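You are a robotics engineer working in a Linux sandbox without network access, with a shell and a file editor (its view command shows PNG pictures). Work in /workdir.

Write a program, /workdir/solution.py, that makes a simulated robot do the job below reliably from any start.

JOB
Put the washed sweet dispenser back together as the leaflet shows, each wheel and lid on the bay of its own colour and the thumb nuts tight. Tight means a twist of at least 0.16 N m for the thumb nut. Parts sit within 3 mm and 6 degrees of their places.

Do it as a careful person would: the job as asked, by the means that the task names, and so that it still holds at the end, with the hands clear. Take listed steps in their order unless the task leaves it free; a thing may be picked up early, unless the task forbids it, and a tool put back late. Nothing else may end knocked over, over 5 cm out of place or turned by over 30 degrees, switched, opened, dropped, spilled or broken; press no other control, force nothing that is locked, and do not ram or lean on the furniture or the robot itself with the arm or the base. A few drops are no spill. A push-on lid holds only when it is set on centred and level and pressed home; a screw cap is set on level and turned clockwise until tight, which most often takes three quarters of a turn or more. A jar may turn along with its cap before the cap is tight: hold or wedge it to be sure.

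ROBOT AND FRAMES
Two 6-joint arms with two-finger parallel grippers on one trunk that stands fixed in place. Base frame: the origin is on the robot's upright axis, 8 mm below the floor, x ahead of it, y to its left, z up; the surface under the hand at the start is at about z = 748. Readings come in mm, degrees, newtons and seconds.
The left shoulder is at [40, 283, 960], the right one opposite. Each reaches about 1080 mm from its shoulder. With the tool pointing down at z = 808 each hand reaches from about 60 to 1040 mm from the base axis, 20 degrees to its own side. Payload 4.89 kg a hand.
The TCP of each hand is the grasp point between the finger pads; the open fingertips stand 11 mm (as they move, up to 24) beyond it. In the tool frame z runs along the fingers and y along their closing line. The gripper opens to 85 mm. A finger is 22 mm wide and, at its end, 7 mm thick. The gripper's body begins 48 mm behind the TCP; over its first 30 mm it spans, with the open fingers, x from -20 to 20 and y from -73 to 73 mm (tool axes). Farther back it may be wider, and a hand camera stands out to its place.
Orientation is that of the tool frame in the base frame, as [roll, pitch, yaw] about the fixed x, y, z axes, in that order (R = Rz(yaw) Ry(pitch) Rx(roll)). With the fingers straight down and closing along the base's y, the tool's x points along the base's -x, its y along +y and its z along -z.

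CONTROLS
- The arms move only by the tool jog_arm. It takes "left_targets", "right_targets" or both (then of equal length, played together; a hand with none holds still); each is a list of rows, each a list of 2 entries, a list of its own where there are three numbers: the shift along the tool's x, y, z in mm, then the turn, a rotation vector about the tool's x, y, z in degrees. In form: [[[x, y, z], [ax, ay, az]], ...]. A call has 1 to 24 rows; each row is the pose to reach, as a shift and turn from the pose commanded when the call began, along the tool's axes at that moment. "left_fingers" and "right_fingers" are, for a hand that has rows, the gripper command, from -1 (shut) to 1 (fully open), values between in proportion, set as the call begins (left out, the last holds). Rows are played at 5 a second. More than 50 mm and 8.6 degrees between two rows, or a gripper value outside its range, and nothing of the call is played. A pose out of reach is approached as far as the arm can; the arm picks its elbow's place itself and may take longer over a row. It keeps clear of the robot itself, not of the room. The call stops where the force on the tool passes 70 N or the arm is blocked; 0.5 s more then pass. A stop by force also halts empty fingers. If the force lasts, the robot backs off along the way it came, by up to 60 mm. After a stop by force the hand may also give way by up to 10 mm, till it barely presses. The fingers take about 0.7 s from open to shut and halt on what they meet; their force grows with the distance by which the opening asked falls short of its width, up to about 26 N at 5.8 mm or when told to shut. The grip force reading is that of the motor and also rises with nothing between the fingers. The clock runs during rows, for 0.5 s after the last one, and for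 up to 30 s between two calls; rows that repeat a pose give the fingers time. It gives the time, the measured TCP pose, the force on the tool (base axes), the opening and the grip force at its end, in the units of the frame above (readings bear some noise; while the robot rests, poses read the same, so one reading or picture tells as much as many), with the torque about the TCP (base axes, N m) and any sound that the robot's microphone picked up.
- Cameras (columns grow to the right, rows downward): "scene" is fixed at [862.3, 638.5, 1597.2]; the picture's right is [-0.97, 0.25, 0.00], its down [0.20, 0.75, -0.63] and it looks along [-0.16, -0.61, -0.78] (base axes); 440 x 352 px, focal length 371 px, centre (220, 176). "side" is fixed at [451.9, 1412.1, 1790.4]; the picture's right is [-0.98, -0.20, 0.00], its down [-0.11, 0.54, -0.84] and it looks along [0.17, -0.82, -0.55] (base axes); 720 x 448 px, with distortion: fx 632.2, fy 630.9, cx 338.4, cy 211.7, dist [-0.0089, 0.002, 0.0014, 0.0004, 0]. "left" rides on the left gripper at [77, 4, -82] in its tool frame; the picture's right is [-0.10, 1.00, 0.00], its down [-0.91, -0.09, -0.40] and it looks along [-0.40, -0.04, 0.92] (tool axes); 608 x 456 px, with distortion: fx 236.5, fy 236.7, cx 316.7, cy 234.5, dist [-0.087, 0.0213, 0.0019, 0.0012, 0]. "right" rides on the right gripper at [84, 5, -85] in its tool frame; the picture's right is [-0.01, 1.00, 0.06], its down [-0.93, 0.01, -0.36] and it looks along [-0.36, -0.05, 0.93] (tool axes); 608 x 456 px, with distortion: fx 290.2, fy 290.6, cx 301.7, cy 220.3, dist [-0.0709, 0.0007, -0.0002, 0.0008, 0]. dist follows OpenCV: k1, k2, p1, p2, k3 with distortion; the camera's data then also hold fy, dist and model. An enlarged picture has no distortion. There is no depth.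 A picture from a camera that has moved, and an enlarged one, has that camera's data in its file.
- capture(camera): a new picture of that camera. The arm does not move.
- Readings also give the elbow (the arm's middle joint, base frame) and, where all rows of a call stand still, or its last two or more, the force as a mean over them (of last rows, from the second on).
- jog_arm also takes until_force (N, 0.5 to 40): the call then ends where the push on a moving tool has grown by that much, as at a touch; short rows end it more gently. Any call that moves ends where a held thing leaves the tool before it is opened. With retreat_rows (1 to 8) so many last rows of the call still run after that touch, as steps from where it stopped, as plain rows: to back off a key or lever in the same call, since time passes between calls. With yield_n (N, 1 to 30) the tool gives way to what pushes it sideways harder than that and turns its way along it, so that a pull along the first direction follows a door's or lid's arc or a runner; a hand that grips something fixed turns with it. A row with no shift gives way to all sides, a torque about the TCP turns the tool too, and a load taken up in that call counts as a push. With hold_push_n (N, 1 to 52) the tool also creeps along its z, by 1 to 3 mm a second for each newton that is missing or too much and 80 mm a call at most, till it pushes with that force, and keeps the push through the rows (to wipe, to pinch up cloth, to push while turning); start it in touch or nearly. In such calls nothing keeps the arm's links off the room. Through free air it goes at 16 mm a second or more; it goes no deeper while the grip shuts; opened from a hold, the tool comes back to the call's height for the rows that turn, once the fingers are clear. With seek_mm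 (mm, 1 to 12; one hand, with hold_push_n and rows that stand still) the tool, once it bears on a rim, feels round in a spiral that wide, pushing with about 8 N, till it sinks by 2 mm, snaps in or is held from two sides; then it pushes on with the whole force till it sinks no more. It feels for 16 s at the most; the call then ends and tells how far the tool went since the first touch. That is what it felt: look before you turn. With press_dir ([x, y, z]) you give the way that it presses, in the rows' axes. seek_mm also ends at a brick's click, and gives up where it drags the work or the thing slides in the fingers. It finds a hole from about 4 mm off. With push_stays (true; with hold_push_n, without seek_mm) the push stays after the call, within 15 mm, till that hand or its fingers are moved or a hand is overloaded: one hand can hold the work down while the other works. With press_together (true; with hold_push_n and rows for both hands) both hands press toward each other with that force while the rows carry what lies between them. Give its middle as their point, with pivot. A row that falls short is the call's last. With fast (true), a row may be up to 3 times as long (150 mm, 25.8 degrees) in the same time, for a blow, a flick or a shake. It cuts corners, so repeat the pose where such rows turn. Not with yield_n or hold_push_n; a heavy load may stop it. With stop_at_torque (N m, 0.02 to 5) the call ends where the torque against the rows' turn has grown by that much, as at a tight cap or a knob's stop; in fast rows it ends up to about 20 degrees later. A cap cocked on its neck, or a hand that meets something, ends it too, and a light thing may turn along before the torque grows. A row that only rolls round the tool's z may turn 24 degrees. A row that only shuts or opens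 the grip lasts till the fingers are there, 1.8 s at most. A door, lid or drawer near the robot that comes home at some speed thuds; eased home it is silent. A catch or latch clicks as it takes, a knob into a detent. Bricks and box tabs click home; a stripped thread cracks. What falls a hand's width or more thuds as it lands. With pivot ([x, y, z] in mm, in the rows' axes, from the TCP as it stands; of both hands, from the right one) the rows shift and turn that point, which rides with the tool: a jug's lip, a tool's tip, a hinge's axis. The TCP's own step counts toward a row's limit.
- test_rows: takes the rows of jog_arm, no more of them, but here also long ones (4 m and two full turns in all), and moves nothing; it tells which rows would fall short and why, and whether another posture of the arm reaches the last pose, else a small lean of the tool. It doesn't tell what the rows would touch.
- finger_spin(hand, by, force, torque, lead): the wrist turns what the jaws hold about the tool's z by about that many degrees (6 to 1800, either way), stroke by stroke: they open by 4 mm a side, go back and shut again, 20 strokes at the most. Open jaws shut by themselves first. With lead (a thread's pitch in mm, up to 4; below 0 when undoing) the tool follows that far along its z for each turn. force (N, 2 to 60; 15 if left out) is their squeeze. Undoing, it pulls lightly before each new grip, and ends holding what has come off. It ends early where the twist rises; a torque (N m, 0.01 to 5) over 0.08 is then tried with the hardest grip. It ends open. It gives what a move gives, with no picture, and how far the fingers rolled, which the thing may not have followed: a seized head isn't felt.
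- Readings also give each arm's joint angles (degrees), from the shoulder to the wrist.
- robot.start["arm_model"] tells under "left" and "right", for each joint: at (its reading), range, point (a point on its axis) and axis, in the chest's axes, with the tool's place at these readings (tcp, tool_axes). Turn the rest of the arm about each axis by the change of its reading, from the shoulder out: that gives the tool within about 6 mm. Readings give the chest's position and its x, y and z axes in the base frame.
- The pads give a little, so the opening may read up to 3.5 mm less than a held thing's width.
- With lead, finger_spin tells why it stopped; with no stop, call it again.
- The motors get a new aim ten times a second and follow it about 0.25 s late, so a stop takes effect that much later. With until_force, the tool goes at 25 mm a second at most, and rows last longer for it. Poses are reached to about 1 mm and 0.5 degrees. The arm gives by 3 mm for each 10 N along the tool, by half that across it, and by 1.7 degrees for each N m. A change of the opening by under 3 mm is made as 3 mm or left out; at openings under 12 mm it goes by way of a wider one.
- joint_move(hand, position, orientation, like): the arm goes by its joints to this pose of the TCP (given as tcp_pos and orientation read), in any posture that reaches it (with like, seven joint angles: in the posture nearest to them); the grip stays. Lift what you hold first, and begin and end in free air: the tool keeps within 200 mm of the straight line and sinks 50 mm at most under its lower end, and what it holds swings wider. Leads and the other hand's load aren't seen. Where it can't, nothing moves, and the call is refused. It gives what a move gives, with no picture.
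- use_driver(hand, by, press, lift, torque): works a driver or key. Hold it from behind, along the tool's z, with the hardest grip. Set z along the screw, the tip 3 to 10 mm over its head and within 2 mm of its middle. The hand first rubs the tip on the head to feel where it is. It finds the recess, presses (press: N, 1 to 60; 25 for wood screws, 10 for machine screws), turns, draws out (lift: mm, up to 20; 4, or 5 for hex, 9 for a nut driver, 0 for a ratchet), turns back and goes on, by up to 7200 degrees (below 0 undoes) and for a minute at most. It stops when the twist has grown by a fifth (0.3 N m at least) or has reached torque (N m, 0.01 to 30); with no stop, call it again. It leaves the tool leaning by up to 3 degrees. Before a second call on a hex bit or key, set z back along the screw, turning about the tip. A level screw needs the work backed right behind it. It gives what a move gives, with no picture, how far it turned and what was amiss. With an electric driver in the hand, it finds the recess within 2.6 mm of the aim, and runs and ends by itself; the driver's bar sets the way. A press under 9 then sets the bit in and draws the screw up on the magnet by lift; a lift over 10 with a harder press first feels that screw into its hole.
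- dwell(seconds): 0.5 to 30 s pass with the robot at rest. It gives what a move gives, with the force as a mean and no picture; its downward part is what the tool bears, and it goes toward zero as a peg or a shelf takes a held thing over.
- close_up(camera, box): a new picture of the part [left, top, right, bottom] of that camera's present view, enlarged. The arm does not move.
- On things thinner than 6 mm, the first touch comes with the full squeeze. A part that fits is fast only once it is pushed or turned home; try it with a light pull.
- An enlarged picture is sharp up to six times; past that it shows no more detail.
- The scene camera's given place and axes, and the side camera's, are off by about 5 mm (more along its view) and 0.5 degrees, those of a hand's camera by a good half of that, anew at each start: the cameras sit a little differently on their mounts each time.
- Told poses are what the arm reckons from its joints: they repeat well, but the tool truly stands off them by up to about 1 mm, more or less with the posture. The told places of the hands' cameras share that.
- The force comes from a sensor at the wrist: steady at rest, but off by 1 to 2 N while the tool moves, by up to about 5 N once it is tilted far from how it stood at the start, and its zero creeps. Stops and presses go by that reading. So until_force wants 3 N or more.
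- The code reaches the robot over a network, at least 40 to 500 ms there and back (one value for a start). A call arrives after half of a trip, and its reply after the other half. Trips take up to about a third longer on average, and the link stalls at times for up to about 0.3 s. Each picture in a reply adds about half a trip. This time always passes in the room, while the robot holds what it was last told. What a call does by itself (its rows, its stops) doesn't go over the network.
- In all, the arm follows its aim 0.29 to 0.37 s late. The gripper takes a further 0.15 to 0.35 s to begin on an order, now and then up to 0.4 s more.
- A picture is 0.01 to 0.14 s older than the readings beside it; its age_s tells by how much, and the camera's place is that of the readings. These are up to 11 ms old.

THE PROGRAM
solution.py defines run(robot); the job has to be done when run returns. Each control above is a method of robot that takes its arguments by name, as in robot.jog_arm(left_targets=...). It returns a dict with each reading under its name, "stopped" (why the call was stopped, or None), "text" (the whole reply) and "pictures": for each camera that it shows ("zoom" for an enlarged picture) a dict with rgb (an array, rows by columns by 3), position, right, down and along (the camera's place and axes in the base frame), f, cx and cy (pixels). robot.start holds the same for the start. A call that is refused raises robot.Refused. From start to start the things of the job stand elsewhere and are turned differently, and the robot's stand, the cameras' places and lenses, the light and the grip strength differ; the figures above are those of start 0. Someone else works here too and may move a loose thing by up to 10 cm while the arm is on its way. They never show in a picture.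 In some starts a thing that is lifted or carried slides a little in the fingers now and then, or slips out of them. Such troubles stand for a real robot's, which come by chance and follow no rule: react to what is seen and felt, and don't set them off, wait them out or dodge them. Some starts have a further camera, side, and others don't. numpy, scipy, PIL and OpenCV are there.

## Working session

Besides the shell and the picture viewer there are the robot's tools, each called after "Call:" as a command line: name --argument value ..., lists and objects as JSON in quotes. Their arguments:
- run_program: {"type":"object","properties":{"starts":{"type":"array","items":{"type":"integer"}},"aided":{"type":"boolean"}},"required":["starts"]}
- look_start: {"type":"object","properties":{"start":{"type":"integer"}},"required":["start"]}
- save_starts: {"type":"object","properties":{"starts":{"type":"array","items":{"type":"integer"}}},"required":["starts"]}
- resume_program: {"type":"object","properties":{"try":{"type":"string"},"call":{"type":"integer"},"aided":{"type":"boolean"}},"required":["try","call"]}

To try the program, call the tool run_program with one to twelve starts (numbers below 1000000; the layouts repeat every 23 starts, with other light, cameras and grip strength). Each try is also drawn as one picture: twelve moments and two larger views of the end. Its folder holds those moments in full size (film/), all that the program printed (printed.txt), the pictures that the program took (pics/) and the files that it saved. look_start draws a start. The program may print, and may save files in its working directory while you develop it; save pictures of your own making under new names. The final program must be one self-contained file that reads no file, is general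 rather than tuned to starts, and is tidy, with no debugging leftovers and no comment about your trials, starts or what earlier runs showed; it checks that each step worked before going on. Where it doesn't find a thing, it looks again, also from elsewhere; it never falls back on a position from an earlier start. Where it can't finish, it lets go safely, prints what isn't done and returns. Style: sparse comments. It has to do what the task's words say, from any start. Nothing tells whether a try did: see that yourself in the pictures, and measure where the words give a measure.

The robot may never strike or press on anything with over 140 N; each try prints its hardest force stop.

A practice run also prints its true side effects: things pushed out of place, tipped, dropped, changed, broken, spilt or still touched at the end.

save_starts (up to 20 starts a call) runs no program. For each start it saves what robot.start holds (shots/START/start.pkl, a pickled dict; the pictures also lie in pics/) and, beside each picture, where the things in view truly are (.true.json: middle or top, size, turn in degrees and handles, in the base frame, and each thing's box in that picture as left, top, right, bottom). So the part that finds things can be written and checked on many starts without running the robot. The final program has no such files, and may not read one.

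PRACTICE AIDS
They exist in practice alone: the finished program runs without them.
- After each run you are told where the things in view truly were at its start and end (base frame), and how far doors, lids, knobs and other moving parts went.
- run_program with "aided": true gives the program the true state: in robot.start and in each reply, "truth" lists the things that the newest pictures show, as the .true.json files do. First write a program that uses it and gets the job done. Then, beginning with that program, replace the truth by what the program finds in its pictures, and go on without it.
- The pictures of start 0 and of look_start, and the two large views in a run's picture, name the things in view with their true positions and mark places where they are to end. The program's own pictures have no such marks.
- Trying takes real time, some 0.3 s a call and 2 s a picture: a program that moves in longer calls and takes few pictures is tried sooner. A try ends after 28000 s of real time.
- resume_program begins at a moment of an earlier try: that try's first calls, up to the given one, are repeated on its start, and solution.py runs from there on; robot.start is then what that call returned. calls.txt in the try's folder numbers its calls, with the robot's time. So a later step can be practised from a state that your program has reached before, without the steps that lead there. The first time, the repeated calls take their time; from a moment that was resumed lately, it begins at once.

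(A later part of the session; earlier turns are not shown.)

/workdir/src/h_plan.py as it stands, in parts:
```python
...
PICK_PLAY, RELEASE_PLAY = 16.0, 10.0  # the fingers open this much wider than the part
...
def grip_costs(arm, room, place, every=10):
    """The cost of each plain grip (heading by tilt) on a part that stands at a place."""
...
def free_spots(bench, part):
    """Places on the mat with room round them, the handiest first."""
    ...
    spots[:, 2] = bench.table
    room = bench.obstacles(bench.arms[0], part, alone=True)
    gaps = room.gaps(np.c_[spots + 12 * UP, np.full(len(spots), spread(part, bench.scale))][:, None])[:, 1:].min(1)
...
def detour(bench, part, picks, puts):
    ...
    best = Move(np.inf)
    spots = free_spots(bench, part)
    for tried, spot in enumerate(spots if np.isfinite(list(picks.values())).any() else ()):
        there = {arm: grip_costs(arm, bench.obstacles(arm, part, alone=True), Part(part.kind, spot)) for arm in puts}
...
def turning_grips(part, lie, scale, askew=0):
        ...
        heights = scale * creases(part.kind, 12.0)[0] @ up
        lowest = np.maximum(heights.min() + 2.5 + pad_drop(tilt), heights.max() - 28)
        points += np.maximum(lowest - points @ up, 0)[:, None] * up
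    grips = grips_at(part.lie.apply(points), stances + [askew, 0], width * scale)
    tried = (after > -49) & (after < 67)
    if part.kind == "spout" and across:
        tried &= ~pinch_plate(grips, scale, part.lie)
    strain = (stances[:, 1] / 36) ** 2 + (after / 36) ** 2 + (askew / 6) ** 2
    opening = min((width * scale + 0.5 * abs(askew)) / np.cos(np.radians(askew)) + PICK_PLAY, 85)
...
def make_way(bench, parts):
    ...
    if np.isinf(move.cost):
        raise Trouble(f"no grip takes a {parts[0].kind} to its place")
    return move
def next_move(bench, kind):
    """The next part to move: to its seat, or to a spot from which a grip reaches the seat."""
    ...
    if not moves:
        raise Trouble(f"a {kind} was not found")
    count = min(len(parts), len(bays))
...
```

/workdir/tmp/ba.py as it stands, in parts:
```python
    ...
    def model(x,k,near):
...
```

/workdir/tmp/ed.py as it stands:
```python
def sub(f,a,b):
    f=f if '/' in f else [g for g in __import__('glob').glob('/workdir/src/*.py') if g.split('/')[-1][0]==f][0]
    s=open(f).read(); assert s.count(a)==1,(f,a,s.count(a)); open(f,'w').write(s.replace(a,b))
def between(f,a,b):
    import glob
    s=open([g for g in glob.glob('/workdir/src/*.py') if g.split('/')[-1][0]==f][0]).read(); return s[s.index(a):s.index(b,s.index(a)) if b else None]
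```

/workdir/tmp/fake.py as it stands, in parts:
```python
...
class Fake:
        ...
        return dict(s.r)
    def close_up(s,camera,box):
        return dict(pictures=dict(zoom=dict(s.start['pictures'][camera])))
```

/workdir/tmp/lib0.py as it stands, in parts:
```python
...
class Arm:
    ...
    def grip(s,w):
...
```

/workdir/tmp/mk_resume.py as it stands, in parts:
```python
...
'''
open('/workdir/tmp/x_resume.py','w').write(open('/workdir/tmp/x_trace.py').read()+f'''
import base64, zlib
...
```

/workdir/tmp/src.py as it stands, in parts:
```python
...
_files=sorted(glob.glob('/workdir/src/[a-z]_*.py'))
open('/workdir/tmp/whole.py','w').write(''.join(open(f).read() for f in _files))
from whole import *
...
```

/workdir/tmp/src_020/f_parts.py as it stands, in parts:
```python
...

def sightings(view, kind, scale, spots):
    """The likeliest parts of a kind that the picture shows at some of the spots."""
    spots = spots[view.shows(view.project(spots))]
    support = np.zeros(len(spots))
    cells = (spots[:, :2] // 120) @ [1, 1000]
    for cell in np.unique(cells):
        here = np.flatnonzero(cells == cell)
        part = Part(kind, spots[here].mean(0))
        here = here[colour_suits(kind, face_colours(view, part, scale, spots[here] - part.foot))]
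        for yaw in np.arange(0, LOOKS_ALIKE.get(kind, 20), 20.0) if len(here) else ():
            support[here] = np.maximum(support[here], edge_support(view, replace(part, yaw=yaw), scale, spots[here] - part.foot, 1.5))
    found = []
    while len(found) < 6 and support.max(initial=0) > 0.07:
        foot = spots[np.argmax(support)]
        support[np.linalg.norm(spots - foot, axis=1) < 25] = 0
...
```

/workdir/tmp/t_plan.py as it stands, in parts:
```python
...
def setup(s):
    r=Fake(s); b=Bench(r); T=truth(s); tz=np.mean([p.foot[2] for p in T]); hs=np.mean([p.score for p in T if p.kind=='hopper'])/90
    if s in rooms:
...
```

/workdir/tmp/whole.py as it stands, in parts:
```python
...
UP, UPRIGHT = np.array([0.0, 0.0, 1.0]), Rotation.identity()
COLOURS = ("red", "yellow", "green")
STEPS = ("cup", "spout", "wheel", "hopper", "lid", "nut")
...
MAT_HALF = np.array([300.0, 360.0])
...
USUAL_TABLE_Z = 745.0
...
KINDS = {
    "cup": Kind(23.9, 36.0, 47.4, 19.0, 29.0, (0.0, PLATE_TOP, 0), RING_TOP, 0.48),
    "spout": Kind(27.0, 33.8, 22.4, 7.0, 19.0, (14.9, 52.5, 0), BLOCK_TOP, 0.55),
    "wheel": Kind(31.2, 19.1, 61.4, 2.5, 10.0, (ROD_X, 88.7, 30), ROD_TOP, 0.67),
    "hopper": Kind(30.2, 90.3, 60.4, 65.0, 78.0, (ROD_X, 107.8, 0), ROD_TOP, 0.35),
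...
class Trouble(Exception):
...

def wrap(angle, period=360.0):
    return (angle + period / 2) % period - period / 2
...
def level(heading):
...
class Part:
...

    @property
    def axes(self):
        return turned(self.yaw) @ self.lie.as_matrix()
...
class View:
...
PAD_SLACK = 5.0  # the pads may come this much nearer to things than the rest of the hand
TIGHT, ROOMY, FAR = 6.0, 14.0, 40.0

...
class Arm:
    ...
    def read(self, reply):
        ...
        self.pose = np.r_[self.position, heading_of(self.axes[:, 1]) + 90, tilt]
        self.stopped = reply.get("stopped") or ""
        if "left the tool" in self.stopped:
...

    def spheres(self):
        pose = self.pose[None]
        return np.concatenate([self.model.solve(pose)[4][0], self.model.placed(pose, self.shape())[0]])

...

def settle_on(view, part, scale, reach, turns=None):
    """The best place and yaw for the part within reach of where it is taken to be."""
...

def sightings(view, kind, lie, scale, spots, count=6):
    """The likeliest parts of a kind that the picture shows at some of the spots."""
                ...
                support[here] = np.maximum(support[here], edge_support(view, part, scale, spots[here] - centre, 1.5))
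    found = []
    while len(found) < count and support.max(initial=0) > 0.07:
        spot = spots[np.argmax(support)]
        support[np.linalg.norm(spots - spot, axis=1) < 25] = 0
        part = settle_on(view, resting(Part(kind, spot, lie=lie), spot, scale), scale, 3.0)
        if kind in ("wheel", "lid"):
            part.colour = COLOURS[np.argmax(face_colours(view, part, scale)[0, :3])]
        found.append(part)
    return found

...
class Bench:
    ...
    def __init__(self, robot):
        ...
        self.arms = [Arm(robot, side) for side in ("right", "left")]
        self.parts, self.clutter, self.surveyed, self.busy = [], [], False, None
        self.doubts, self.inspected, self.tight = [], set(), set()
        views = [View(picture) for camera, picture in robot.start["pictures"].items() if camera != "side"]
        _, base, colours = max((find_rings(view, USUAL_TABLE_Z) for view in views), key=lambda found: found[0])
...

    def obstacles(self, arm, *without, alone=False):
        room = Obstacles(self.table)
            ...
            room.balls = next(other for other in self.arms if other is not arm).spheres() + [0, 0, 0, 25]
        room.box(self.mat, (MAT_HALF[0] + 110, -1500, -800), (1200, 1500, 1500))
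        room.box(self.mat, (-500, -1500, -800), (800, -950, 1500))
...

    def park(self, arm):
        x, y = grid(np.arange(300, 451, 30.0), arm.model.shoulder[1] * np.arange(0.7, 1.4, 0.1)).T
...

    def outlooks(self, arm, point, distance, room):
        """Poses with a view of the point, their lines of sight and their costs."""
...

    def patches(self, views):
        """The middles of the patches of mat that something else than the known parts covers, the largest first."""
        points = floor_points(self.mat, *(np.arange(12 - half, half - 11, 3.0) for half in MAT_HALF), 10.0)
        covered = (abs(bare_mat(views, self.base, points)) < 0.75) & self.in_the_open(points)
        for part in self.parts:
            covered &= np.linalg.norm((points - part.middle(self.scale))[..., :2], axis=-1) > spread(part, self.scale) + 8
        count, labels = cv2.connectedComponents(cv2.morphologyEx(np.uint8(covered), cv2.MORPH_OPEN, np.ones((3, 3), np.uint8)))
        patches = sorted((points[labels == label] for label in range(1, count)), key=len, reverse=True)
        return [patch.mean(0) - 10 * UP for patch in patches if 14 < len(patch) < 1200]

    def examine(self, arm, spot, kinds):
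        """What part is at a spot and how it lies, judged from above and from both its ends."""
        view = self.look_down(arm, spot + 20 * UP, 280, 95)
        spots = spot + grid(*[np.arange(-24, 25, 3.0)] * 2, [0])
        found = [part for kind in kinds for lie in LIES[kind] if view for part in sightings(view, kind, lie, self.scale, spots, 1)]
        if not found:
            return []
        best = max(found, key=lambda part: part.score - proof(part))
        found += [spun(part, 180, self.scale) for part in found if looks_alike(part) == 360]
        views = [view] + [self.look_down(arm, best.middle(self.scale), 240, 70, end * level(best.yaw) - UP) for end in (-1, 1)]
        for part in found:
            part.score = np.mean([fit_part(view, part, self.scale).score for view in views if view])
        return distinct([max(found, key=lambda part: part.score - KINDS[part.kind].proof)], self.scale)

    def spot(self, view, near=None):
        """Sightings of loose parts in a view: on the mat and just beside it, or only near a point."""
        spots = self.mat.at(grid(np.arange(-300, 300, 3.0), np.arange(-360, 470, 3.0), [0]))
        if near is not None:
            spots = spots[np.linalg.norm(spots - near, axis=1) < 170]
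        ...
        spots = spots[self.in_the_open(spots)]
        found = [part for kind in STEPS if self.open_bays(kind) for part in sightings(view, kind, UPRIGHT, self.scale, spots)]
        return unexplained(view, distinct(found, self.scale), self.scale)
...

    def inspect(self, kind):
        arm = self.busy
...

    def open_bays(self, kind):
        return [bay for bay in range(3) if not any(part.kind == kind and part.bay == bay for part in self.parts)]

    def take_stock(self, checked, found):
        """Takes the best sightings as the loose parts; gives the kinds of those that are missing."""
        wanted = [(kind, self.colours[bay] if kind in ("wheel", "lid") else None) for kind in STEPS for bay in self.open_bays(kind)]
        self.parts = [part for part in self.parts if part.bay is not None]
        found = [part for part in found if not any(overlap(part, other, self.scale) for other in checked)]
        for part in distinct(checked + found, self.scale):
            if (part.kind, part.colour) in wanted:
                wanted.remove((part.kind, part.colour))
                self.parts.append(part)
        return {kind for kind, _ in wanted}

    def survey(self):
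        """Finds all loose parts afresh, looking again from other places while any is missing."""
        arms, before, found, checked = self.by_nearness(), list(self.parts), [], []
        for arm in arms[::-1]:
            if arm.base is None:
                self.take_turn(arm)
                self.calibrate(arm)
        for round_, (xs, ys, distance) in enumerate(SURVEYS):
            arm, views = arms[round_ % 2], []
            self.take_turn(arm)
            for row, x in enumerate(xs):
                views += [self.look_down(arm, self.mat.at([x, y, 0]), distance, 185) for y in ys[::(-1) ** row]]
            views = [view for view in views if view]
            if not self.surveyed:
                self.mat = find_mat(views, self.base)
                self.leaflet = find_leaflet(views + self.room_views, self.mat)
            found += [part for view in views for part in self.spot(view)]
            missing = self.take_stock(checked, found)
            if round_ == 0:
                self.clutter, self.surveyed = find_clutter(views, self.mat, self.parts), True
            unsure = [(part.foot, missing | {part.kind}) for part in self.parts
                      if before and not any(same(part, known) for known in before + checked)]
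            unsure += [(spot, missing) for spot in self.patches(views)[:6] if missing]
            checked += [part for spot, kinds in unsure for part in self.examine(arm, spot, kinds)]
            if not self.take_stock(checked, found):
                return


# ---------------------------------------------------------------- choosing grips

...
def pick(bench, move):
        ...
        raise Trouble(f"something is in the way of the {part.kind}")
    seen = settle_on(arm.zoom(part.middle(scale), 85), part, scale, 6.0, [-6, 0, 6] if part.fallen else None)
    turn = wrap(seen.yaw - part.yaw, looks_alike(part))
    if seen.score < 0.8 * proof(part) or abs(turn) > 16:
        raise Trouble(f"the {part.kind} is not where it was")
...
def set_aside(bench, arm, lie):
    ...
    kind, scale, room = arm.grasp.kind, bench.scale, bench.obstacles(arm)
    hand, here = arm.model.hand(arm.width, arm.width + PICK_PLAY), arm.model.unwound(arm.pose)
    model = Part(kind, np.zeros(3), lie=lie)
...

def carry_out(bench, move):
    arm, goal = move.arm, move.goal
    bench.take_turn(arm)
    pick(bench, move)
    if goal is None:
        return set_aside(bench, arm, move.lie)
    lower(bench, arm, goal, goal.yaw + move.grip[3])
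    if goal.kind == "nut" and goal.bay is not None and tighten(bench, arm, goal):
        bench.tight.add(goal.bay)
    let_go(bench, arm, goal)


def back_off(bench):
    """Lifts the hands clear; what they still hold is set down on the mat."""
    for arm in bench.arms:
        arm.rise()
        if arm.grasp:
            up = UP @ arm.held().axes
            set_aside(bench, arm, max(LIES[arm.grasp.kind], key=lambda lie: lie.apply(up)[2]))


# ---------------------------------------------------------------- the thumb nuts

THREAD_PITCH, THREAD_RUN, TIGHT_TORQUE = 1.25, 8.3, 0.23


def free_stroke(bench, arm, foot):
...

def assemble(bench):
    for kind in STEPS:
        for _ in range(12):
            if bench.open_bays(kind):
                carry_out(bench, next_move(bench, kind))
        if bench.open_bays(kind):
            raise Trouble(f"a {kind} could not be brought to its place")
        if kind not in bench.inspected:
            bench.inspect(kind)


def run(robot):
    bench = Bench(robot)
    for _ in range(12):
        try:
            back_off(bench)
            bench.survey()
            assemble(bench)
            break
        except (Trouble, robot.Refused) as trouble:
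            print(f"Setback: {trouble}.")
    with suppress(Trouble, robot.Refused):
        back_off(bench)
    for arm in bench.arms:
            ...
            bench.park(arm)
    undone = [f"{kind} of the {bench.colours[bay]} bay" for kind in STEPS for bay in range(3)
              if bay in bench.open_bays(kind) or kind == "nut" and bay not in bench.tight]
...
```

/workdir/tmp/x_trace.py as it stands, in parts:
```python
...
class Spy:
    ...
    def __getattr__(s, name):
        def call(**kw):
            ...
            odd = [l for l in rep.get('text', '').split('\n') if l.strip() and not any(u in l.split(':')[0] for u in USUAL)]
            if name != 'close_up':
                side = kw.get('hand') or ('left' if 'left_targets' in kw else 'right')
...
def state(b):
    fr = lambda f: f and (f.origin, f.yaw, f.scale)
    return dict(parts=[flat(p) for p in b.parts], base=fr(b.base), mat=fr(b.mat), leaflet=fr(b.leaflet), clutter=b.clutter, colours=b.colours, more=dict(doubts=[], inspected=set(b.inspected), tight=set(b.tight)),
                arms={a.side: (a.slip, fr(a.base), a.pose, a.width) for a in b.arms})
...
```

View /workdir/a.png

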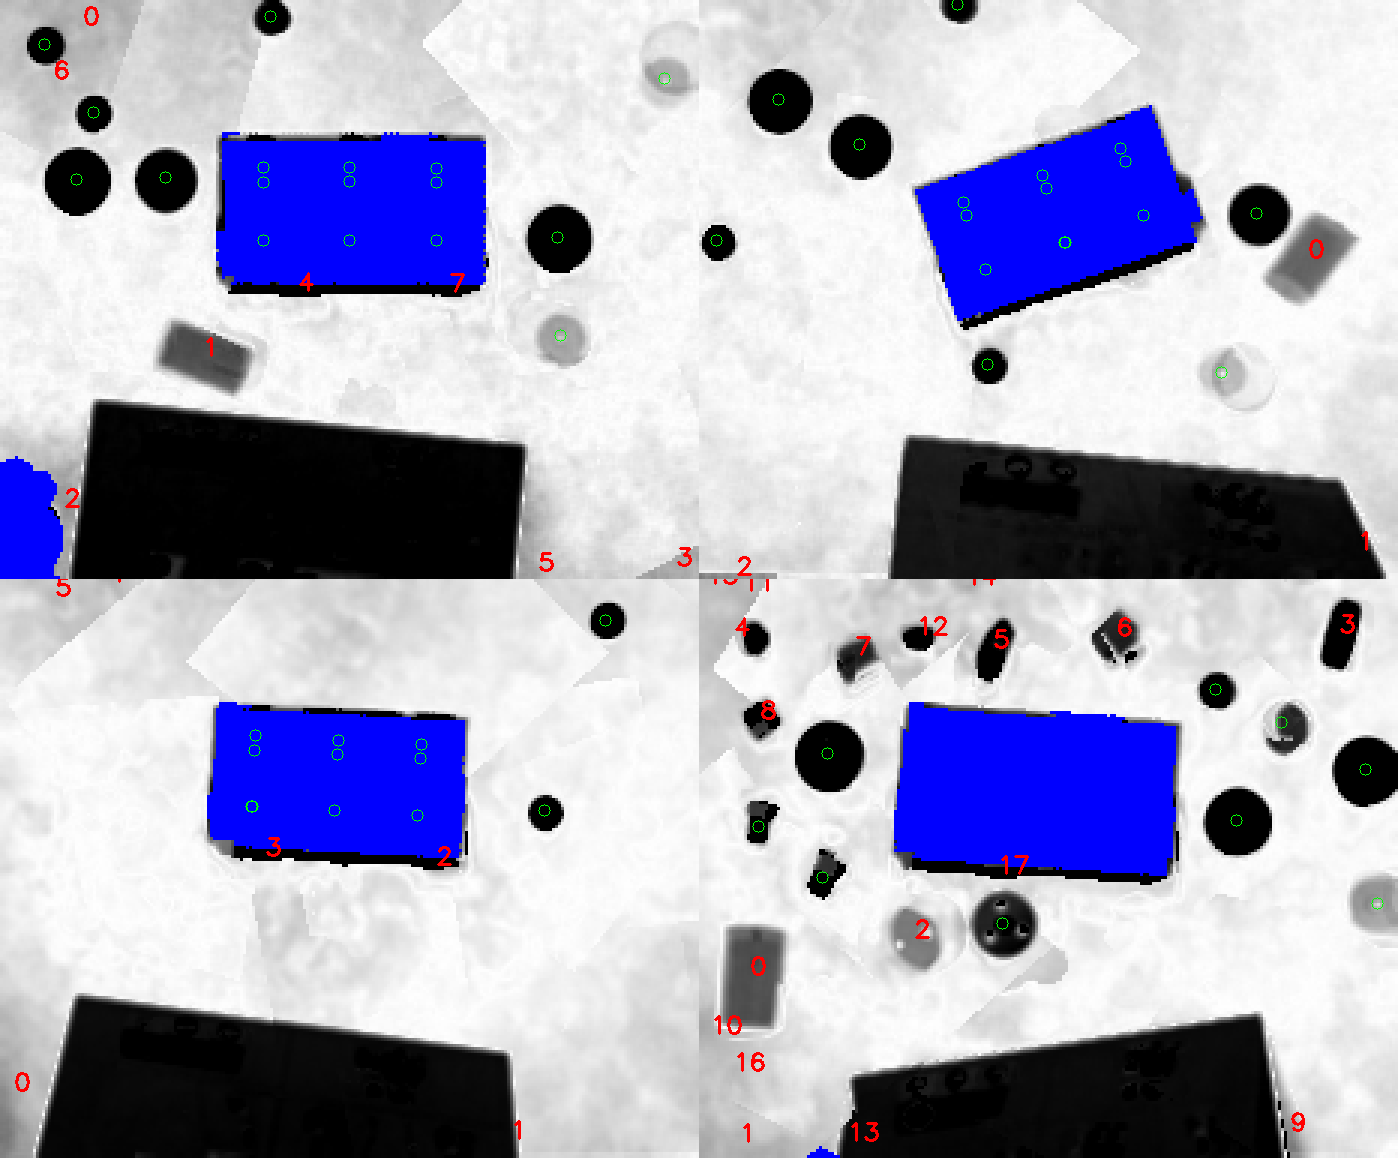

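```bash
cd /workdir/tmp && cat > e2.py <<'E'
from ed import *
sub('g',between('g','    def patches(','    def spot('),'''    def patches(self, views):
        """The middles of the patches of mat that something else than the known parts covers, the plainest first."""
        points = floor_points(self.mat, *(np.arange(6 - half, half - 5, 3.0) for half in MAT_HALF), 10.0)
        cover = cv2.morphologyEx(bare_mat(views, self.base, points).clip(0), cv2.MORPH_BLACKHAT, np.uint8(band(39, 3, 0, 40) > 0))
        covered = (cover > 0.18) & self.in_the_open(points)
        for part in self.parts:
            covered &= np.linalg.norm((points - part.middle(self.scale))[..., :2], axis=-1) > spread(part, self.scale) + 6
        count, labels = cv2.connectedComponents(cv2.morphologyEx(np.uint8(covered), cv2.MORPH_OPEN, np.ones((3, 3), np.uint8)))
        patches = sorted((labels == label for label in range(1, count)), key=lambda patch: -(cover[patch] ** 2).sum())
        return [points[patch].mean(0) - 10 * UP for patch in patches if patch.sum() > 14]

    def examine(self, arm, spot, kinds):
        """What part is at a spot and how it lies, judged from above and from both its ends."""
        spot, scale = np.r_[spot[:2], self.table], self.scale
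        view = self.look_down(arm, spot + 20 * UP, 280, 95)
        found = [coloured(view, settle_on(view, resting(Part(kind, spot, lie=lie), spot, scale), scale, 21), scale)
                 for kind in kinds for lie in LIES[kind] if view]
        if not any(part.score > 0.8 * proof(part) for part in found):
            return []
        best = max(found, key=lambda part: part.score / proof(part))
        found += [spun(part, 180, scale) for part in found if looks_alike(part) == 360]
        views = [view] + [self.look_down(arm, best.middle(scale), 240, 70, end * level(best.yaw) - UP) for end in (-1, 1)]
        for part in found:
            part.score = np.mean([fit_part(view, part, scale).score for view in views if view])
        best = max(found, key=lambda part: part.score - KINDS[part.kind].proof)
        return [best] if best.score > 0.78 * KINDS[best.kind].proof else []

''')
sub('g',between('g','    def inspect(','    def open_bays('),'''    def seated(self, arm, kind, bay):
        """The part that has dropped into its seat, if one has."""
        seat = seat_of(kind, bay, arm.base)
        views = [self.look_down(arm, seat.middle(self.scale), 280, 80, level(self.base.yaw + side) - UP) for side in (-35, 35)]
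        found = [coloured(view, settle_on(view, seat, self.scale, 1.5), self.scale) for view in views if view]
        return [part for part in found[:1] if min(seen.score for seen in found) > 0.85 * proof(part)
                and part.colour in (None, self.colours[bay])]

''')
sub('g',between('g','    def take_stock(',None),'''    def take_stock(self, checked, found):
        """Takes the checked parts, then the best sightings, as the loose ones; gives the kinds that are missing."""
        wanted = [(kind, self.colours[bay] if kind in ("wheel", "lid") else None) for kind in STEPS for bay in self.open_bays(kind)]
        self.parts = [part for part in self.parts if part.bay is not None]
        for part in checked + distinct(found, self.scale):
            if (part.kind, part.colour) in wanted and not any(overlap(part, other, self.scale) for other in self.parts):
                wanted.remove((part.kind, part.colour))
                self.parts.append(part)
        return {kind for kind, _ in wanted}

    def survey(self):
        """Finds all loose parts afresh, looking again from other places while any is missing."""
        arms, before, found, checked = self.by_nearness(), list(self.parts), [], []
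        for arm in arms[::-1]:
            if arm.base is None:
                self.take_turn(arm)
                self.calibrate(arm)
        for round_, (xs, ys, distance) in enumerate(SURVEYS):
            arm, views = arms[round_ % 2], []
            self.take_turn(arm)
            for row, x in enumerate(xs):
                views += [self.look_down(arm, self.mat.at([x, y, 0]), distance, 185) for y in ys[::(-1) ** row]]
            views = [view for view in views if view]
            if not self.surveyed:
                self.mat = find_mat(views, self.base)
                self.leaflet = find_leaflet(views + self.room_views, self.mat)
            found += [part for view in views for part in self.spot(view)]
            missing = self.take_stock(checked, found)
            if round_ == 0:
                self.clutter, self.surveyed = find_clutter(views, self.mat, self.parts), True
            for part in self.parts if before else ():
                if not any(same(part, known) for known in before + checked):
                    checked += self.examine(arm, part.foot, missing | {part.kind})
            missing = self.take_stock(checked, found)
            for spot in self.patches(views)[:3 + 2 * len(missing)]:
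                checked += self.examine(arm, spot, missing) if missing else []
                missing = self.take_stock(checked, found)
            due = next((kind for kind in STEPS if self.open_bays(kind)), None)
            if due in missing and round_ == 0:
                self.parts += [part for bay in self.open_bays(due) for part in self.seated(arm, due, bay)]
            if not self.take_stock(checked, found):
                return


''')
sub('f','''        part = settle_on(view, resting(Part(kind, spot, lie=lie), spot, scale), scale, 3.0)
        if kind in ("wheel", "lid"):
            part.colour = COLOURS[np.argmax(face_colours(view, part, scale)[0, :3])]
        found.append(part)
''','''        found.append(coloured(view, settle_on(view, Part(kind, spot), scale, 3.0), scale))
''')
sub('f',between('f','def sightings(','    found = []\n'),'''def sightings(view, kind, scale, spots):
    """The likeliest upright parts of a kind that the picture shows at some of the spots."""
    spots = spots[view.shows(view.project(spots))]
    support = np.zeros(len(spots))
    cells = (spots[:, :2] // 120) @ [1, 1000]
    for cell in np.unique(cells):
        members = np.flatnonzero(cells == cell)
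        centre = spots[members].mean(0)
        for yaw in np.arange(0, looks_alike(Part(kind, centre)), 20):
            part = Part(kind, centre, yaw)
            here = members[colour_suits(kind, face_colours(view, part, scale, spots[members] - centre))]
            if len(here):
                support[here] = np.maximum(support[here], edge_support(view, part, scale, spots[here] - centre, 1.5))
''')
sub('f','len(found) < count','len(found) < 6')
sub('f','def settle_on(','''def coloured(view, part, scale):
    if part.kind not in ("wheel", "lid"):
        return part
    rgb, seen = view.sample(part.middle(scale) + scale * circle(0 * UP, 27, 16)[:1] @ part.axes.T)
    return replace(part, colour=COLOURS[np.argmax((np.array(colourness(rgb)) * seen).sum((1, 2)))])


def settle_on(''')
sub('g','sightings(view, kind, UPRIGHT, self.scale, spots)','sightings(view, kind, self.scale, spots)')
E
python3 e2.py && python3 t6.py
```

```text
(no output)
```

View /workdir/a.png

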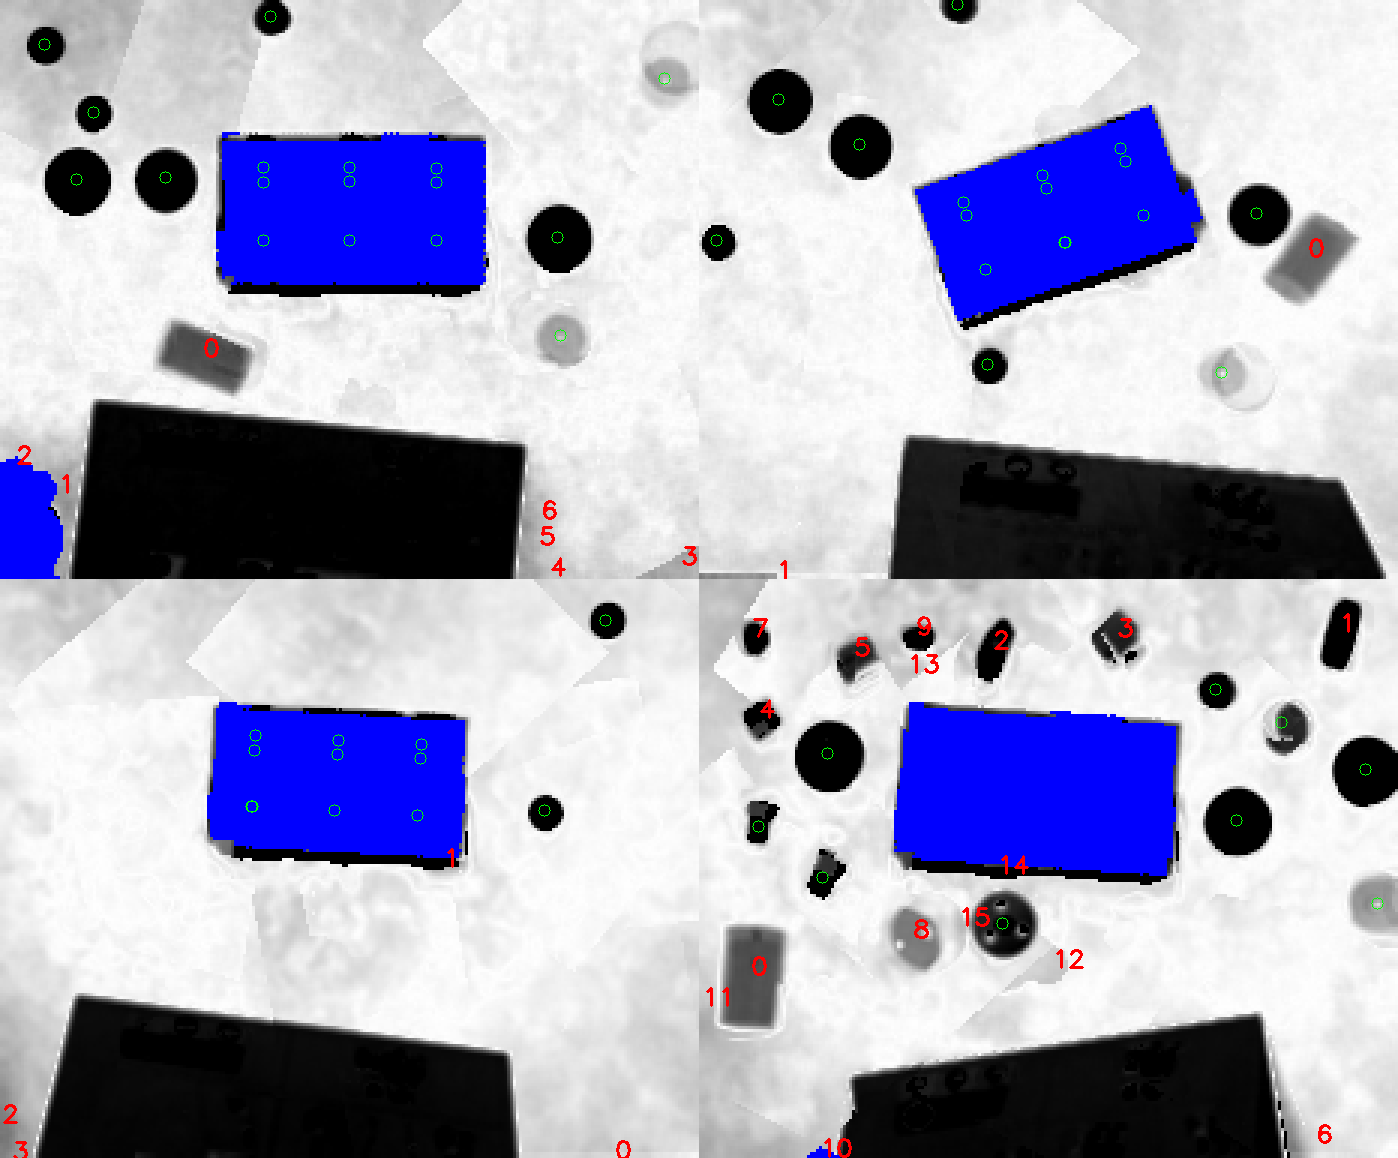

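```bash
cd /workdir/tmp && cat > e3.py <<'E'
from ed import *
sub('g','''                    checked += self.examine(arm, part.foot, missing | {part.kind})
''','''                    checked += self.examine(arm, part.foot, missing | {part.kind})
                    found = [seen for seen in found if round_ or not overlap(seen, part, self.scale)]
''')
sub('g','''        self.doubts, self.inspected, self.tight = [], set(), set()
''','''        self.doubts, self.tight = [], set()
''')
sub('g',between('g','    def obstacles(','        room.box(self.mat, (MAT_HALF[0] + 110'),'''    def other(self, arm):
        return self.arms[arm is self.arms[0]]

    def obstacles(self, arm, *without, parked=False):
        """The room with the other arm, as it stands or once it is parked."""
        room, other = self.room(arm, *without), self.other(arm)
        room.balls = other.spheres(self.berth(other) if parked else other.pose) + [0, 0, 0, ARMS_APART]
        return room

    def room(self, arm, *without):
        room = Obstacles(self.table)
        room.box(Frame(arm.model.shoulder * [1, 0, 1], 0.0), (-300, -650, -1000), (150, 650, -140))
''')
sub('g',between('g','    def park(','    def outlooks('),'''    def berth(self, arm):
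        x, y, z = grid(np.arange(270, 451, 30.0), arm.model.shoulder[1] * np.arange(0.7, 1.4, 0.1), [self.table + 470]).T
        poses = np.c_[x, y, z, np.full(len(x), 180.0), np.zeros(len(x))]
        cost = pose_costs(arm.model, self.room(arm, *self.parts), poses, arm.model.hand(85, 85), least=25)
        return poses[np.argmin(cost + (x - abs(y)) / 100)]

    def park(self, arm):
        if np.linalg.norm(arm.position - self.berth(arm)[:3]) > 10:
            self.travel(arm, self.berth(arm))

    def take_turn(self, arm):
        """Gets the other arm out of the way."""
        self.park(self.other(arm))
        self.busy = arm

''')
sub('c','TIGHT, ROOMY, FAR = 6.0, 14.0, 40.0','TIGHT, ROOMY, FAR, ARMS_APART = 6.0, 14.0, 40.0, 68.0')
sub('d','''    def spheres(self):
        pose = self.pose[None]
        return np.concatenate([self.model.solve(pose)[4][0], self.model.placed(pose, self.shape())[0]])''','''    def spheres(self, pose):
        return np.concatenate([self.model.solve(pose[None])[4][0], self.model.placed(pose[None], self.shape())[0]])''')
sub('d','''reply.get("stopped") or ""''','''reply.get("stopped") or ("out of reach" if "out of reach" in reply.get("text", "") else "")''')
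sub('h','bench.obstacles(bench.arms[0], part, alone=True)','bench.room(bench.arms[0], part)')
s=open('../src/h_plan.py').read().replace('alone=True','parked=True'); open('../src/h_plan.py','w').write(s)
sub('h','''    spots = free_spots(bench, part)
''','''    spots, rooms = free_spots(bench, part), {arm: bench.obstacles(arm, part, parked=True) for arm in puts}
''')
sub('h','grip_costs(arm, bench.obstacles(arm, part, parked=True), Part','grip_costs(arm, rooms[arm], Part')
sub('h','heights.min() + 2.5 + pad_drop','heights.min() + 3 + pad_drop')
sub('h','tried = (after > -49) & (after < 67)','tried = (after > -49) & (after < 63)')
sub('h','strain = (stances[:, 1] / 36) ** 2 + (after / 36) ** 2 + (askew','strain = (stances[:, 1] / 36) ** 2 + (after / 36) ** 2 + 5 * (after < -43) + (askew')
sub('i','''part, scale, 6.0, [-6, 0, 6] if part.fallen else None)''','''part, scale, 9.0, [-8, -4, 0, 4, 8] if part.fallen else None)''')
sub('i','seen.score < 0.8 * proof(part) or','seen.score < 0.66 * KINDS[part.kind].proof or')
sub('i','''    hand, here = arm.model.hand(arm.width, arm.width + PICK_PLAY)''','''    room.floor -= 4  # the part may have slid in the fingers
    hand, here = arm.model.hand(arm.width, arm.width + PICK_PLAY)''')
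sub('i',between('i','def carry_out(',None),'''def carry_out(bench, move):
    arm, goal = move.arm, move.goal
    bench.take_turn(arm)
    pick(bench, move)
    if goal is None:
        set_aside(bench, arm, move.lie)
        if move.part.fallen:
            spot = bench.parts[-1].middle(bench.scale)
            bench.parts[-1:] = bench.examine(arm, spot, [move.part.kind]) or bench.parts[-1:]
        return
    lower(bench, arm, goal, goal.yaw + move.grip[3])
    if goal.kind == "nut" and goal.bay is not None and tighten(bench, arm, goal):
        bench.tight.add(goal.bay)
    let_go(bench, arm, goal)


def back_off(bench):
    """Lifts the hands clear; what they still hold is set down on the mat."""
    for arm in bench.arms:
        arm.rise()
        if arm.grasp:
            up = UP @ arm.held().axes
            set_aside(bench, arm, max(LIES[arm.grasp.kind], key=lambda lie: lie.apply(up)[2]))


''')
sub('y',between('y','def assemble(','    with suppress(Trouble, robot.Refused):\n        back_off'),'''def assemble(bench):
    for kind in STEPS:
        for _ in range(12):
            if bench.open_bays(kind):
                carry_out(bench, next_move(bench, kind))
        if bench.open_bays(kind):
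            raise Trouble(f"a {kind} could not be brought to its place")


def run(robot):
    bench, setbacks = Bench(robot), []
    while not setbacks or setbacks.count(setbacks[-1]) < PATIENCE:
        try:
            back_off(bench)
            bench.survey()
            assemble(bench)
            break
        except (Trouble, robot.Refused) as trouble:
            print(f"Setback: {trouble}.")
            setbacks += [sum(part.bay is not None for part in bench.parts)] * (3 if isinstance(trouble, Impasse) else 1)
''')
sub('y','def assemble(','''PATIENCE = 6  # setbacks without progress; an impasse counts as three


def assemble(''')
sub('a','''def wrap(''','''class Impasse(Trouble):
    """A part can't be found or can't be taken."""


def wrap(''')
sub('h','raise Trouble(f"no grip takes','raise Impasse(f"no grip takes')
sub('h','raise Trouble(f"a {kind} was not found")','raise Impasse(f"a {kind} was not found")')
sub('/workdir/tmp/x_trace.py','inspected=set(b.inspected), ','')
E
python3 e3.py && cd .. && (python3 tmp/t_plan.py 0 1 2 3 4 5 6 7 8 9 > tmp/o1.txt 2>&1 & python3 tmp/t_plan.py 10 11 12 13 14 15 16 17 18 19 > tmp/o2.txt 2>&1; wait; cat tmp/o1.txt tmp/o2.txt)
```

```text
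Traceback (most recent call last):
  File "/workdir/tmp/t_plan.py", line 1, in <module>
    from fake import *
  File "/workdir/tmp/fake.py", line 2, in <module>
    from src import *
  File "/workdir/tmp/src.py", line 6, in <module>
    np.set_printoptions(suppress=True,linewidth=200,precision=2)
    ^^
NameError: name 'np' is not defined
10 35 c2L-6:1 c1R-6:1 c0R-6:3 s2R-12:9 s1R-12:10 s0R-12:7 w0L30:10 w1L30:12 w*R12:14 w2L30:10 h2L0:1 h1R-12:1 h0R24:2 l1R-6:3 l0R-6:3 l2R6:3 n1R0:6 n2R0:6 n0L0:6
11 30 c1R-12:1 c2L-12:1 c0L-12:1 s1L-12:8 s0L-12:8 s2R-12:19 w0L30:8 w2R30:9 w1L30:12 h1L0:1 h0L0:1 h2L12:1 l0L-6:3 l1L6:4 l2R48:8 n0L0:7 n1L0:7 n*R-12:12 n2L0:7
12 39 c0L-6:1 c1L-6:1 c2L-12:2 s1L-12:6 s0L-12:6 s2R-6:12 w2L54:13 w*L12:15 w0L54:12 w*L12:16 w1L54:12 h2L6:1 h0L-6:1 h1L-12:1 l1L6:2 l2L6:2 l0L6:2 n0L0:6
13 30 c2L-6:1 c0L-6:1 c1R-6:3 s2R-12:7 s1R-12:7 s0R-12:8 w2R30:8 w0R30:8 w1R30:11 h1R0:1 h0L36:4 h2R48:9 l1R6:2 l0R-6:3 l2L36:4 n2L0:6 n1R0:6 n0R0:6
14 37 c0R-6:1 c2R-6:1 c1R-6:1 s1R-12:7 s0R-12:6 s!165.0L27:8 (7s) s2L-12:7 w2R60:12 w1R54:13 (8s) w0R54:15 h2R-12:1 h0L-12:1 h1R-18:2 l0L-6:2 l2R-6:2 l1R-12:2 n0L0:6
15 35 c2L-6:1 c0L-12:1 c1L-6:1 s1L-12:7 s2L-12:7 s*L12:9 s0L-12:8 w0R30:9 w1L54:10 w*L36:15 w2R30:9 h0L0:1 h2L0:1 h1L0:1 l2L6:2 l0L-6:3 l1L12:3 n1R0:6
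16 28 c2L-6:1 c1L-6:1 c0R-12:1 s1R-12:6 s0R-12:8 s2R-12:6 w0L54:11 w1L54:13 w*R12:15 w2L54:11 h0R-6:1 h2R-6:1 h1R6:1 l2R6:2 l1R6:2 l0R6:2 n0R0:6
17 31 c0L-6:1 c2L-6:1 c1L-6:1 s2L-12:6 s1L-12:6 s0L-12:14 w2R30:10 w0R30:11 w1L54:17 h1L6:1 h2L-6:1 h0L42:4 l2L6:2 l1L6:2 l0L-6:2 n2L0:6 n1L0:6 n0L0:7
18 26 c1R-12:1 c0R-12:1 c2R-12:2 s1R-18:8 s2R-12:8 s0L-12:9 w2L30:8 w1L30:10 w0L42:11 (5s) h0L0:1 h1L-6:1 h2R30:2 l2R-12:3 l1R-18:3 l0R24:3 n0L0:7
19 32 c1L-12:1 c0L-12:1 c2L-6:1 s0L-12:7 s2L-12:8 s1L-12:8 w0L30:8 w2L30:8 w*R-18:14 w1R30:9 h0R0:1 h1L-12:1 h2L36:4 l0L-6:3 l2R12:3 l1R6:3 n0R0:7
```

```bash
cd /workdir && python3 - <<'E'
s=open('tmp/src.py').read()
s=s.replace("open('/workdir/tmp/whole.py','w').write(''.join(open(f).read() for f in _files))","import os; _t=f'/workdir/tmp/w{os.getpid()}'; _f=open(_t,'w'); _f.write(''.join(open(f).read() for f in _files)); _f.close(); os.replace(_t,'/workdir/tmp/whole.py')")
open('tmp/src.py','w').write(s)
E
(python3 tmp/t_plan.py 0 1 2 3 4 > tmp/o1.txt 2>&1 & python3 tmp/t_plan.py 5 6 7 8 9 > tmp/o2.txt 2>&1; wait; cat tmp/o1.txt tmp/o2.txt)
```

```text
0 54 c2R-6:1 c1L-6:1 c0L-6:1 s1L-12:6 s2L-12:7 s!350.0R6:7 s0R-12:7 w1R54:13 w2L54:15 w0R54:21 (11s) h2R-12:1 h1L24:2 h0L42:3 l0L-6:2 l1R-6:2 l2R-6:2 n1R-18:26 n0L-18:26
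1 41 c1L-6:1 c0R-6:1 c2R-12:1 s2R-12:6 s0R-12:6 s!85.0R12:2 s*R6:8 s1L-12:7 w2L54:10 w*R6:15 w0L54:11 w*R24:16 w1L54:11 h0R6:1 h1R-6:1 h2R30:4 l0R-6:2 l1R-6:2 l2R6:2 n2R0:6 n0R0:6 n1R0:6
2 33 c1L-6:1 c0L-6:1 c2L-6:1 s0L-12:6 s1L-12:8 s2L-12:8 w0L54:10 w2R60:13 w1L54:16 h1L18:1 h0R12:1 h2R-18:2 l2R-6:2 l0R-12:2 l1L-18:3 n2L0:6 n1L0:6 n0L0:6
3 24 c1R-6:1 c0R-6:1 c2R-6:1 s2R-12:6 s1R-12:6 s0R-12:7 w2R54:13 w0R54:14 w1R54:12 h2R6:1 h0R6:1 h1R-12:1 l2R-6:2 l1R6:2 l0R-6:2 n2R0:6 n1R0:9 n0R0:11
4 35 c1R-6:1 c2R-6:1 c0L-6:1 s2L-12:7 s1L-12:7 s0L-12:7 w0L30:8 w2L30:9 (6s) w1L30:12 h1R-12:1 h0L24:2 h2R48:10 l1R-6:3 l0R-18:3 l2L24:3 n2R0:8 n1R0:10 n0L-18:26
5 49 c1R-6:1 c0R-6:1 h!135.0R-12:0 c!10.0R-48:16 c2R-6:1 s2R-12:7 s0R-12:8 s*L-12:9 s1L-12:8 w2R30:8 w1R30:9 w*R12:14 w0R30:11 h1R0:1 h2R0:1 h0L36:3 l2L6:3 l0L-6:3 l1L-6:3 n2L0:6 n1L0:6 n*L-12:12 n0R0:6
6 22 c2R-6:1 c0R-6:1 c1R-6:2 s2R-12:6 s1R-12:6 s0R-12:6 w2R54:10 w0L54:12 w1R54:24 h1R-6:1 h0L24:2 h2R24:2 l2R-6:2 l0R6:2 l1L36:4 n0R0:6
7 26 c1R-6:1 c0R-6:1 c2R-6:1 s1R-12:7 s0R-12:7 s2R-6:9 w2R54:15 w1R54:18 w*R18:15 w0R54:16 h0R-12:1 h1R-12:1 h2R12:1 l2R6:2 l1R6:2 l0R24:3 n1R0:6 n2R0:6 n0R0:6
8 23 c0R-12:1 c2R-12:1 c1R-12:1 s1R-12:7 s2L-12:8 s0L-12:11 w1R30:8 w0R30:8 w2R30:8 h2R6:1 h1L24:2 h0L42:4 l1L-18:3 l0R-12:3 l2L24:3 n1R0:8
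9 34 c0L-6:1 c1R-6:1 c2R-6:1 s2R-12:6 s0R-18:7 s1R-12:8 w2R54:11 w*L48:21 w0L54:12 w*L12:16 w1R54:12 h0L-6:1 h1L-6:1 h2R30:2 l1L-6:2 l2R-18:3 l0L18:4 n1L0:6 n0L0:6 n2L0:15
```

```bash
cd /workdir/tmp && cat > e4.py <<'E'
from ed import *
sub('g',between('g','        self.parts, self.clutter, self.surveyed','    @property\n    def table'),'''        self.base = self.mat = self.leaflet = self.busy = None
        self.parts, self.doubts, self.clutter, self.room_views = [], [], [], []
        self.colours, self.tight, self.surveyed = COLOURS, set(), False

    def locate(self):
        """A first, rough idea of where the dispenser and the mat are."""
        views = [View(self.robot.capture(camera=camera)["pictures"][camera]) for camera in ("scene", "left", "right")]
        _, base, colours = max((find_rings(view, USUAL_TABLE_Z) for view in views), key=lambda found: found[0])
        if base is None:
            for arm in self.arms:
                arm.line(arm.pose + [0, -40 * arm.model.sign, 25, 0, 0], until_force=8)
            raise Trouble("the dispenser is not in view")
        self.base, self.colours = face_front(views, base, colours)
        self.mat = find_mat(views, self.base)

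''')
sub('g','''        arms, before, found, checked =''','''        if not any(arm.base for arm in self.arms):
            self.locate()
        arms, before, found, checked =''')
sub('y',between('y','    with suppress(Trouble, robot.Refused):\n        back_off','    undone ='),'''    with suppress(Trouble, robot.Refused):
        back_off(bench)
    for arm in bench.arms if bench.mat else ():
        with suppress(Trouble, robot.Refused):
            if arm.grasp:
                arm.line(raised(arm.pose, bench.table - arm.position[2]), step=10, until_force=6)
                let_go(bench, arm, arm.held())
            bench.park(arm)
''')
sub('/workdir/tmp/fake.py','    def close_up(','''    def capture(s,camera): return s.start
    def close_up(''')
sub('/workdir/tmp/t_plan.py','b=Bench(r); T=',"b=Bench(r); b.locate(); b.leaflet=find_leaflet([View(p) for c,p in r.start['pictures'].items() if c!='side'],b.mat); T=")
sub('/workdir/tmp/x_trace.py',"if name != 'close_up':","if name not in ('close_up', 'capture'):")
E
python3 e4.py; ls ../shots | tr '\n' ' '
```

```text
0 1 10 11 12 13 14 15 16 17 18 19 2 23 24 27 28 3 34 4 46 5 50 57 6 7 8 9 
```

Call:
save_starts --starts '[23,24,25,26,27,28,29,30,31,32,33,34,35,36,37,38,39,40,41,42]'

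```text
shots/23: start.pkl, pics/000_scene.true.json, pics/000_right.true.json, pics/000_left.true.json, pics/000_side.true.json
shots/24: start.pkl, pics/000_scene.true.json, pics/000_right.true.json, pics/000_left.true.json, pics/000_side.true.json
shots/25: start.pkl, pics/000_scene.true.json, pics/000_right.true.json, pics/000_left.true.json, pics/000_side.true.json
shots/26: start.pkl, pics/000_scene.true.json, pics/000_right.true.json, pics/000_left.true.json, pics/000_side.true.json
shots/27: start.pkl, pics/000_scene.true.json, pics/000_right.true.json, pics/000_left.true.json, pics/000_side.true.json
shots/28: start.pkl, pics/000_scene.true.json, pics/000_right.true.json, pics/000_left.true.json, pics/000_side.true.json
shots/29: start.pkl, pics/000_scene.true.json, pics/000_right.true.json, pics/000_left.true.json, pics/000_side.true.json
shots/30: start.pkl, pics/000_scene.true.json, pics/000_right.true.json, pics/000_left.true.json, pics/000_side.true.json
shots/31: start.pkl, pics/000_scene.true.json, pics/000_right.true.json, pics/000_left.true.json, pics/000_side.true.json
shots/32: start.pkl, pics/000_scene.true.json, pics/000_right.true.json, pics/000_left.true.json, pics/000_side.true.json
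shots/33: start.pkl, pics/000_scene.true.json, pics/000_right.true.json, pics/000_left.true.json, pics/000_side.true.json
shots/34: start.pkl, pics/000_scene.true.json, pics/000_right.true.json, pics/000_left.true.json, pics/000_side.true.json
shots/35: start.pkl, pics/000_scene.true.json, pics/000_right.true.json, pics/000_left.true.json, pics/000_side.true.json
shots/36: start.pkl, pics/000_scene.true.json, pics/000_right.true.json, pics/000_left.true.json, pics/000_side.true.json
shots/37: start.pkl, pics/000_scene.true.json, pics/000_right.true.json, pics/000_left.true.json, pics/000_side.true.json
shots/38: start.pkl, pics/000_scene.true.json, pics/000_right.true.json, pics/000_left.true.json, pics/000_side.true.json
shots/39: start.pkl, pics/000_scene.true.json, pics/000_right.true.json, pics/000_left.true.json, pics/000_side.true.json
shots/40: start.pkl, pics/000_scene.true.json, pics/000_right.true.json, pics/000_left.true.json, pics/000_side.true.json
shots/41: start.pkl, pics/000_scene.true.json, pics/000_right.true.json, pics/000_left.true.json, pics/000_side.true.json
shots/42: start.pkl, pics/000_scene.true.json, pics/000_right.true.json, pics/000_left.true.json, pics/000_side.true.json
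```

Call:
save_starts --starts '[46,47,48,49,50,51,52,53,54,55,56,57,58,59,60,61,62,63,64,65]'

```text
shots/46: start.pkl, pics/000_scene.true.json, pics/000_right.true.json, pics/000_left.true.json, pics/000_side.true.json
shots/47: start.pkl, pics/000_scene.true.json, pics/000_right.true.json, pics/000_left.true.json, pics/000_side.true.json
shots/48: start.pkl, pics/000_scene.true.json, pics/000_right.true.json, pics/000_left.true.json, pics/000_side.true.json
shots/49: start.pkl, pics/000_scene.true.json, pics/000_right.true.json, pics/000_left.true.json, pics/000_side.true.json
shots/50: start.pkl, pics/000_scene.true.json, pics/000_right.true.json, pics/000_left.true.json, pics/000_side.true.json
shots/51: start.pkl, pics/000_scene.true.json, pics/000_right.true.json, pics/000_left.true.json, pics/000_side.true.json
shots/52: start.pkl, pics/000_scene.true.json, pics/000_right.true.json, pics/000_left.true.json, pics/000_side.true.json
shots/53: start.pkl, pics/000_scene.true.json, pics/000_right.true.json, pics/000_left.true.json, pics/000_side.true.json
shots/54: start.pkl, pics/000_scene.true.json, pics/000_right.true.json, pics/000_left.true.json, pics/000_side.true.json
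shots/55: start.pkl, pics/000_scene.true.json, pics/000_right.true.json, pics/000_left.true.json, pics/000_side.true.json
shots/56: start.pkl, pics/000_scene.true.json, pics/000_right.true.json, pics/000_left.true.json, pics/000_side.true.json
shots/57: start.pkl, pics/000_scene.true.json, pics/000_right.true.json, pics/000_left.true.json, pics/000_side.true.json
shots/58: start.pkl, pics/000_scene.true.json, pics/000_right.true.json, pics/000_left.true.json, pics/000_side.true.json
shots/59: start.pkl, pics/000_scene.true.json, pics/000_right.true.json, pics/000_left.true.json, pics/000_side.true.json
shots/60: start.pkl, pics/000_scene.true.json, pics/000_right.true.json, pics/000_left.true.json, pics/000_side.true.json
shots/61: start.pkl, pics/000_scene.true.json, pics/000_right.true.json, pics/000_left.true.json, pics/000_side.true.json
shots/62: start.pkl, pics/000_scene.true.json, pics/000_right.true.json, pics/000_left.true.json, pics/000_side.true.json
shots/63: start.pkl, pics/000_scene.true.json, pics/000_right.true.json, pics/000_left.true.json, pics/000_side.true.json
shots/64: start.pkl, pics/000_scene.true.json, pics/000_right.true.json, pics/000_left.true.json, pics/000_side.true.json
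shots/65: start.pkl, pics/000_scene.true.json, pics/000_right.true.json, pics/000_left.true.json, pics/000_side.true.json
```

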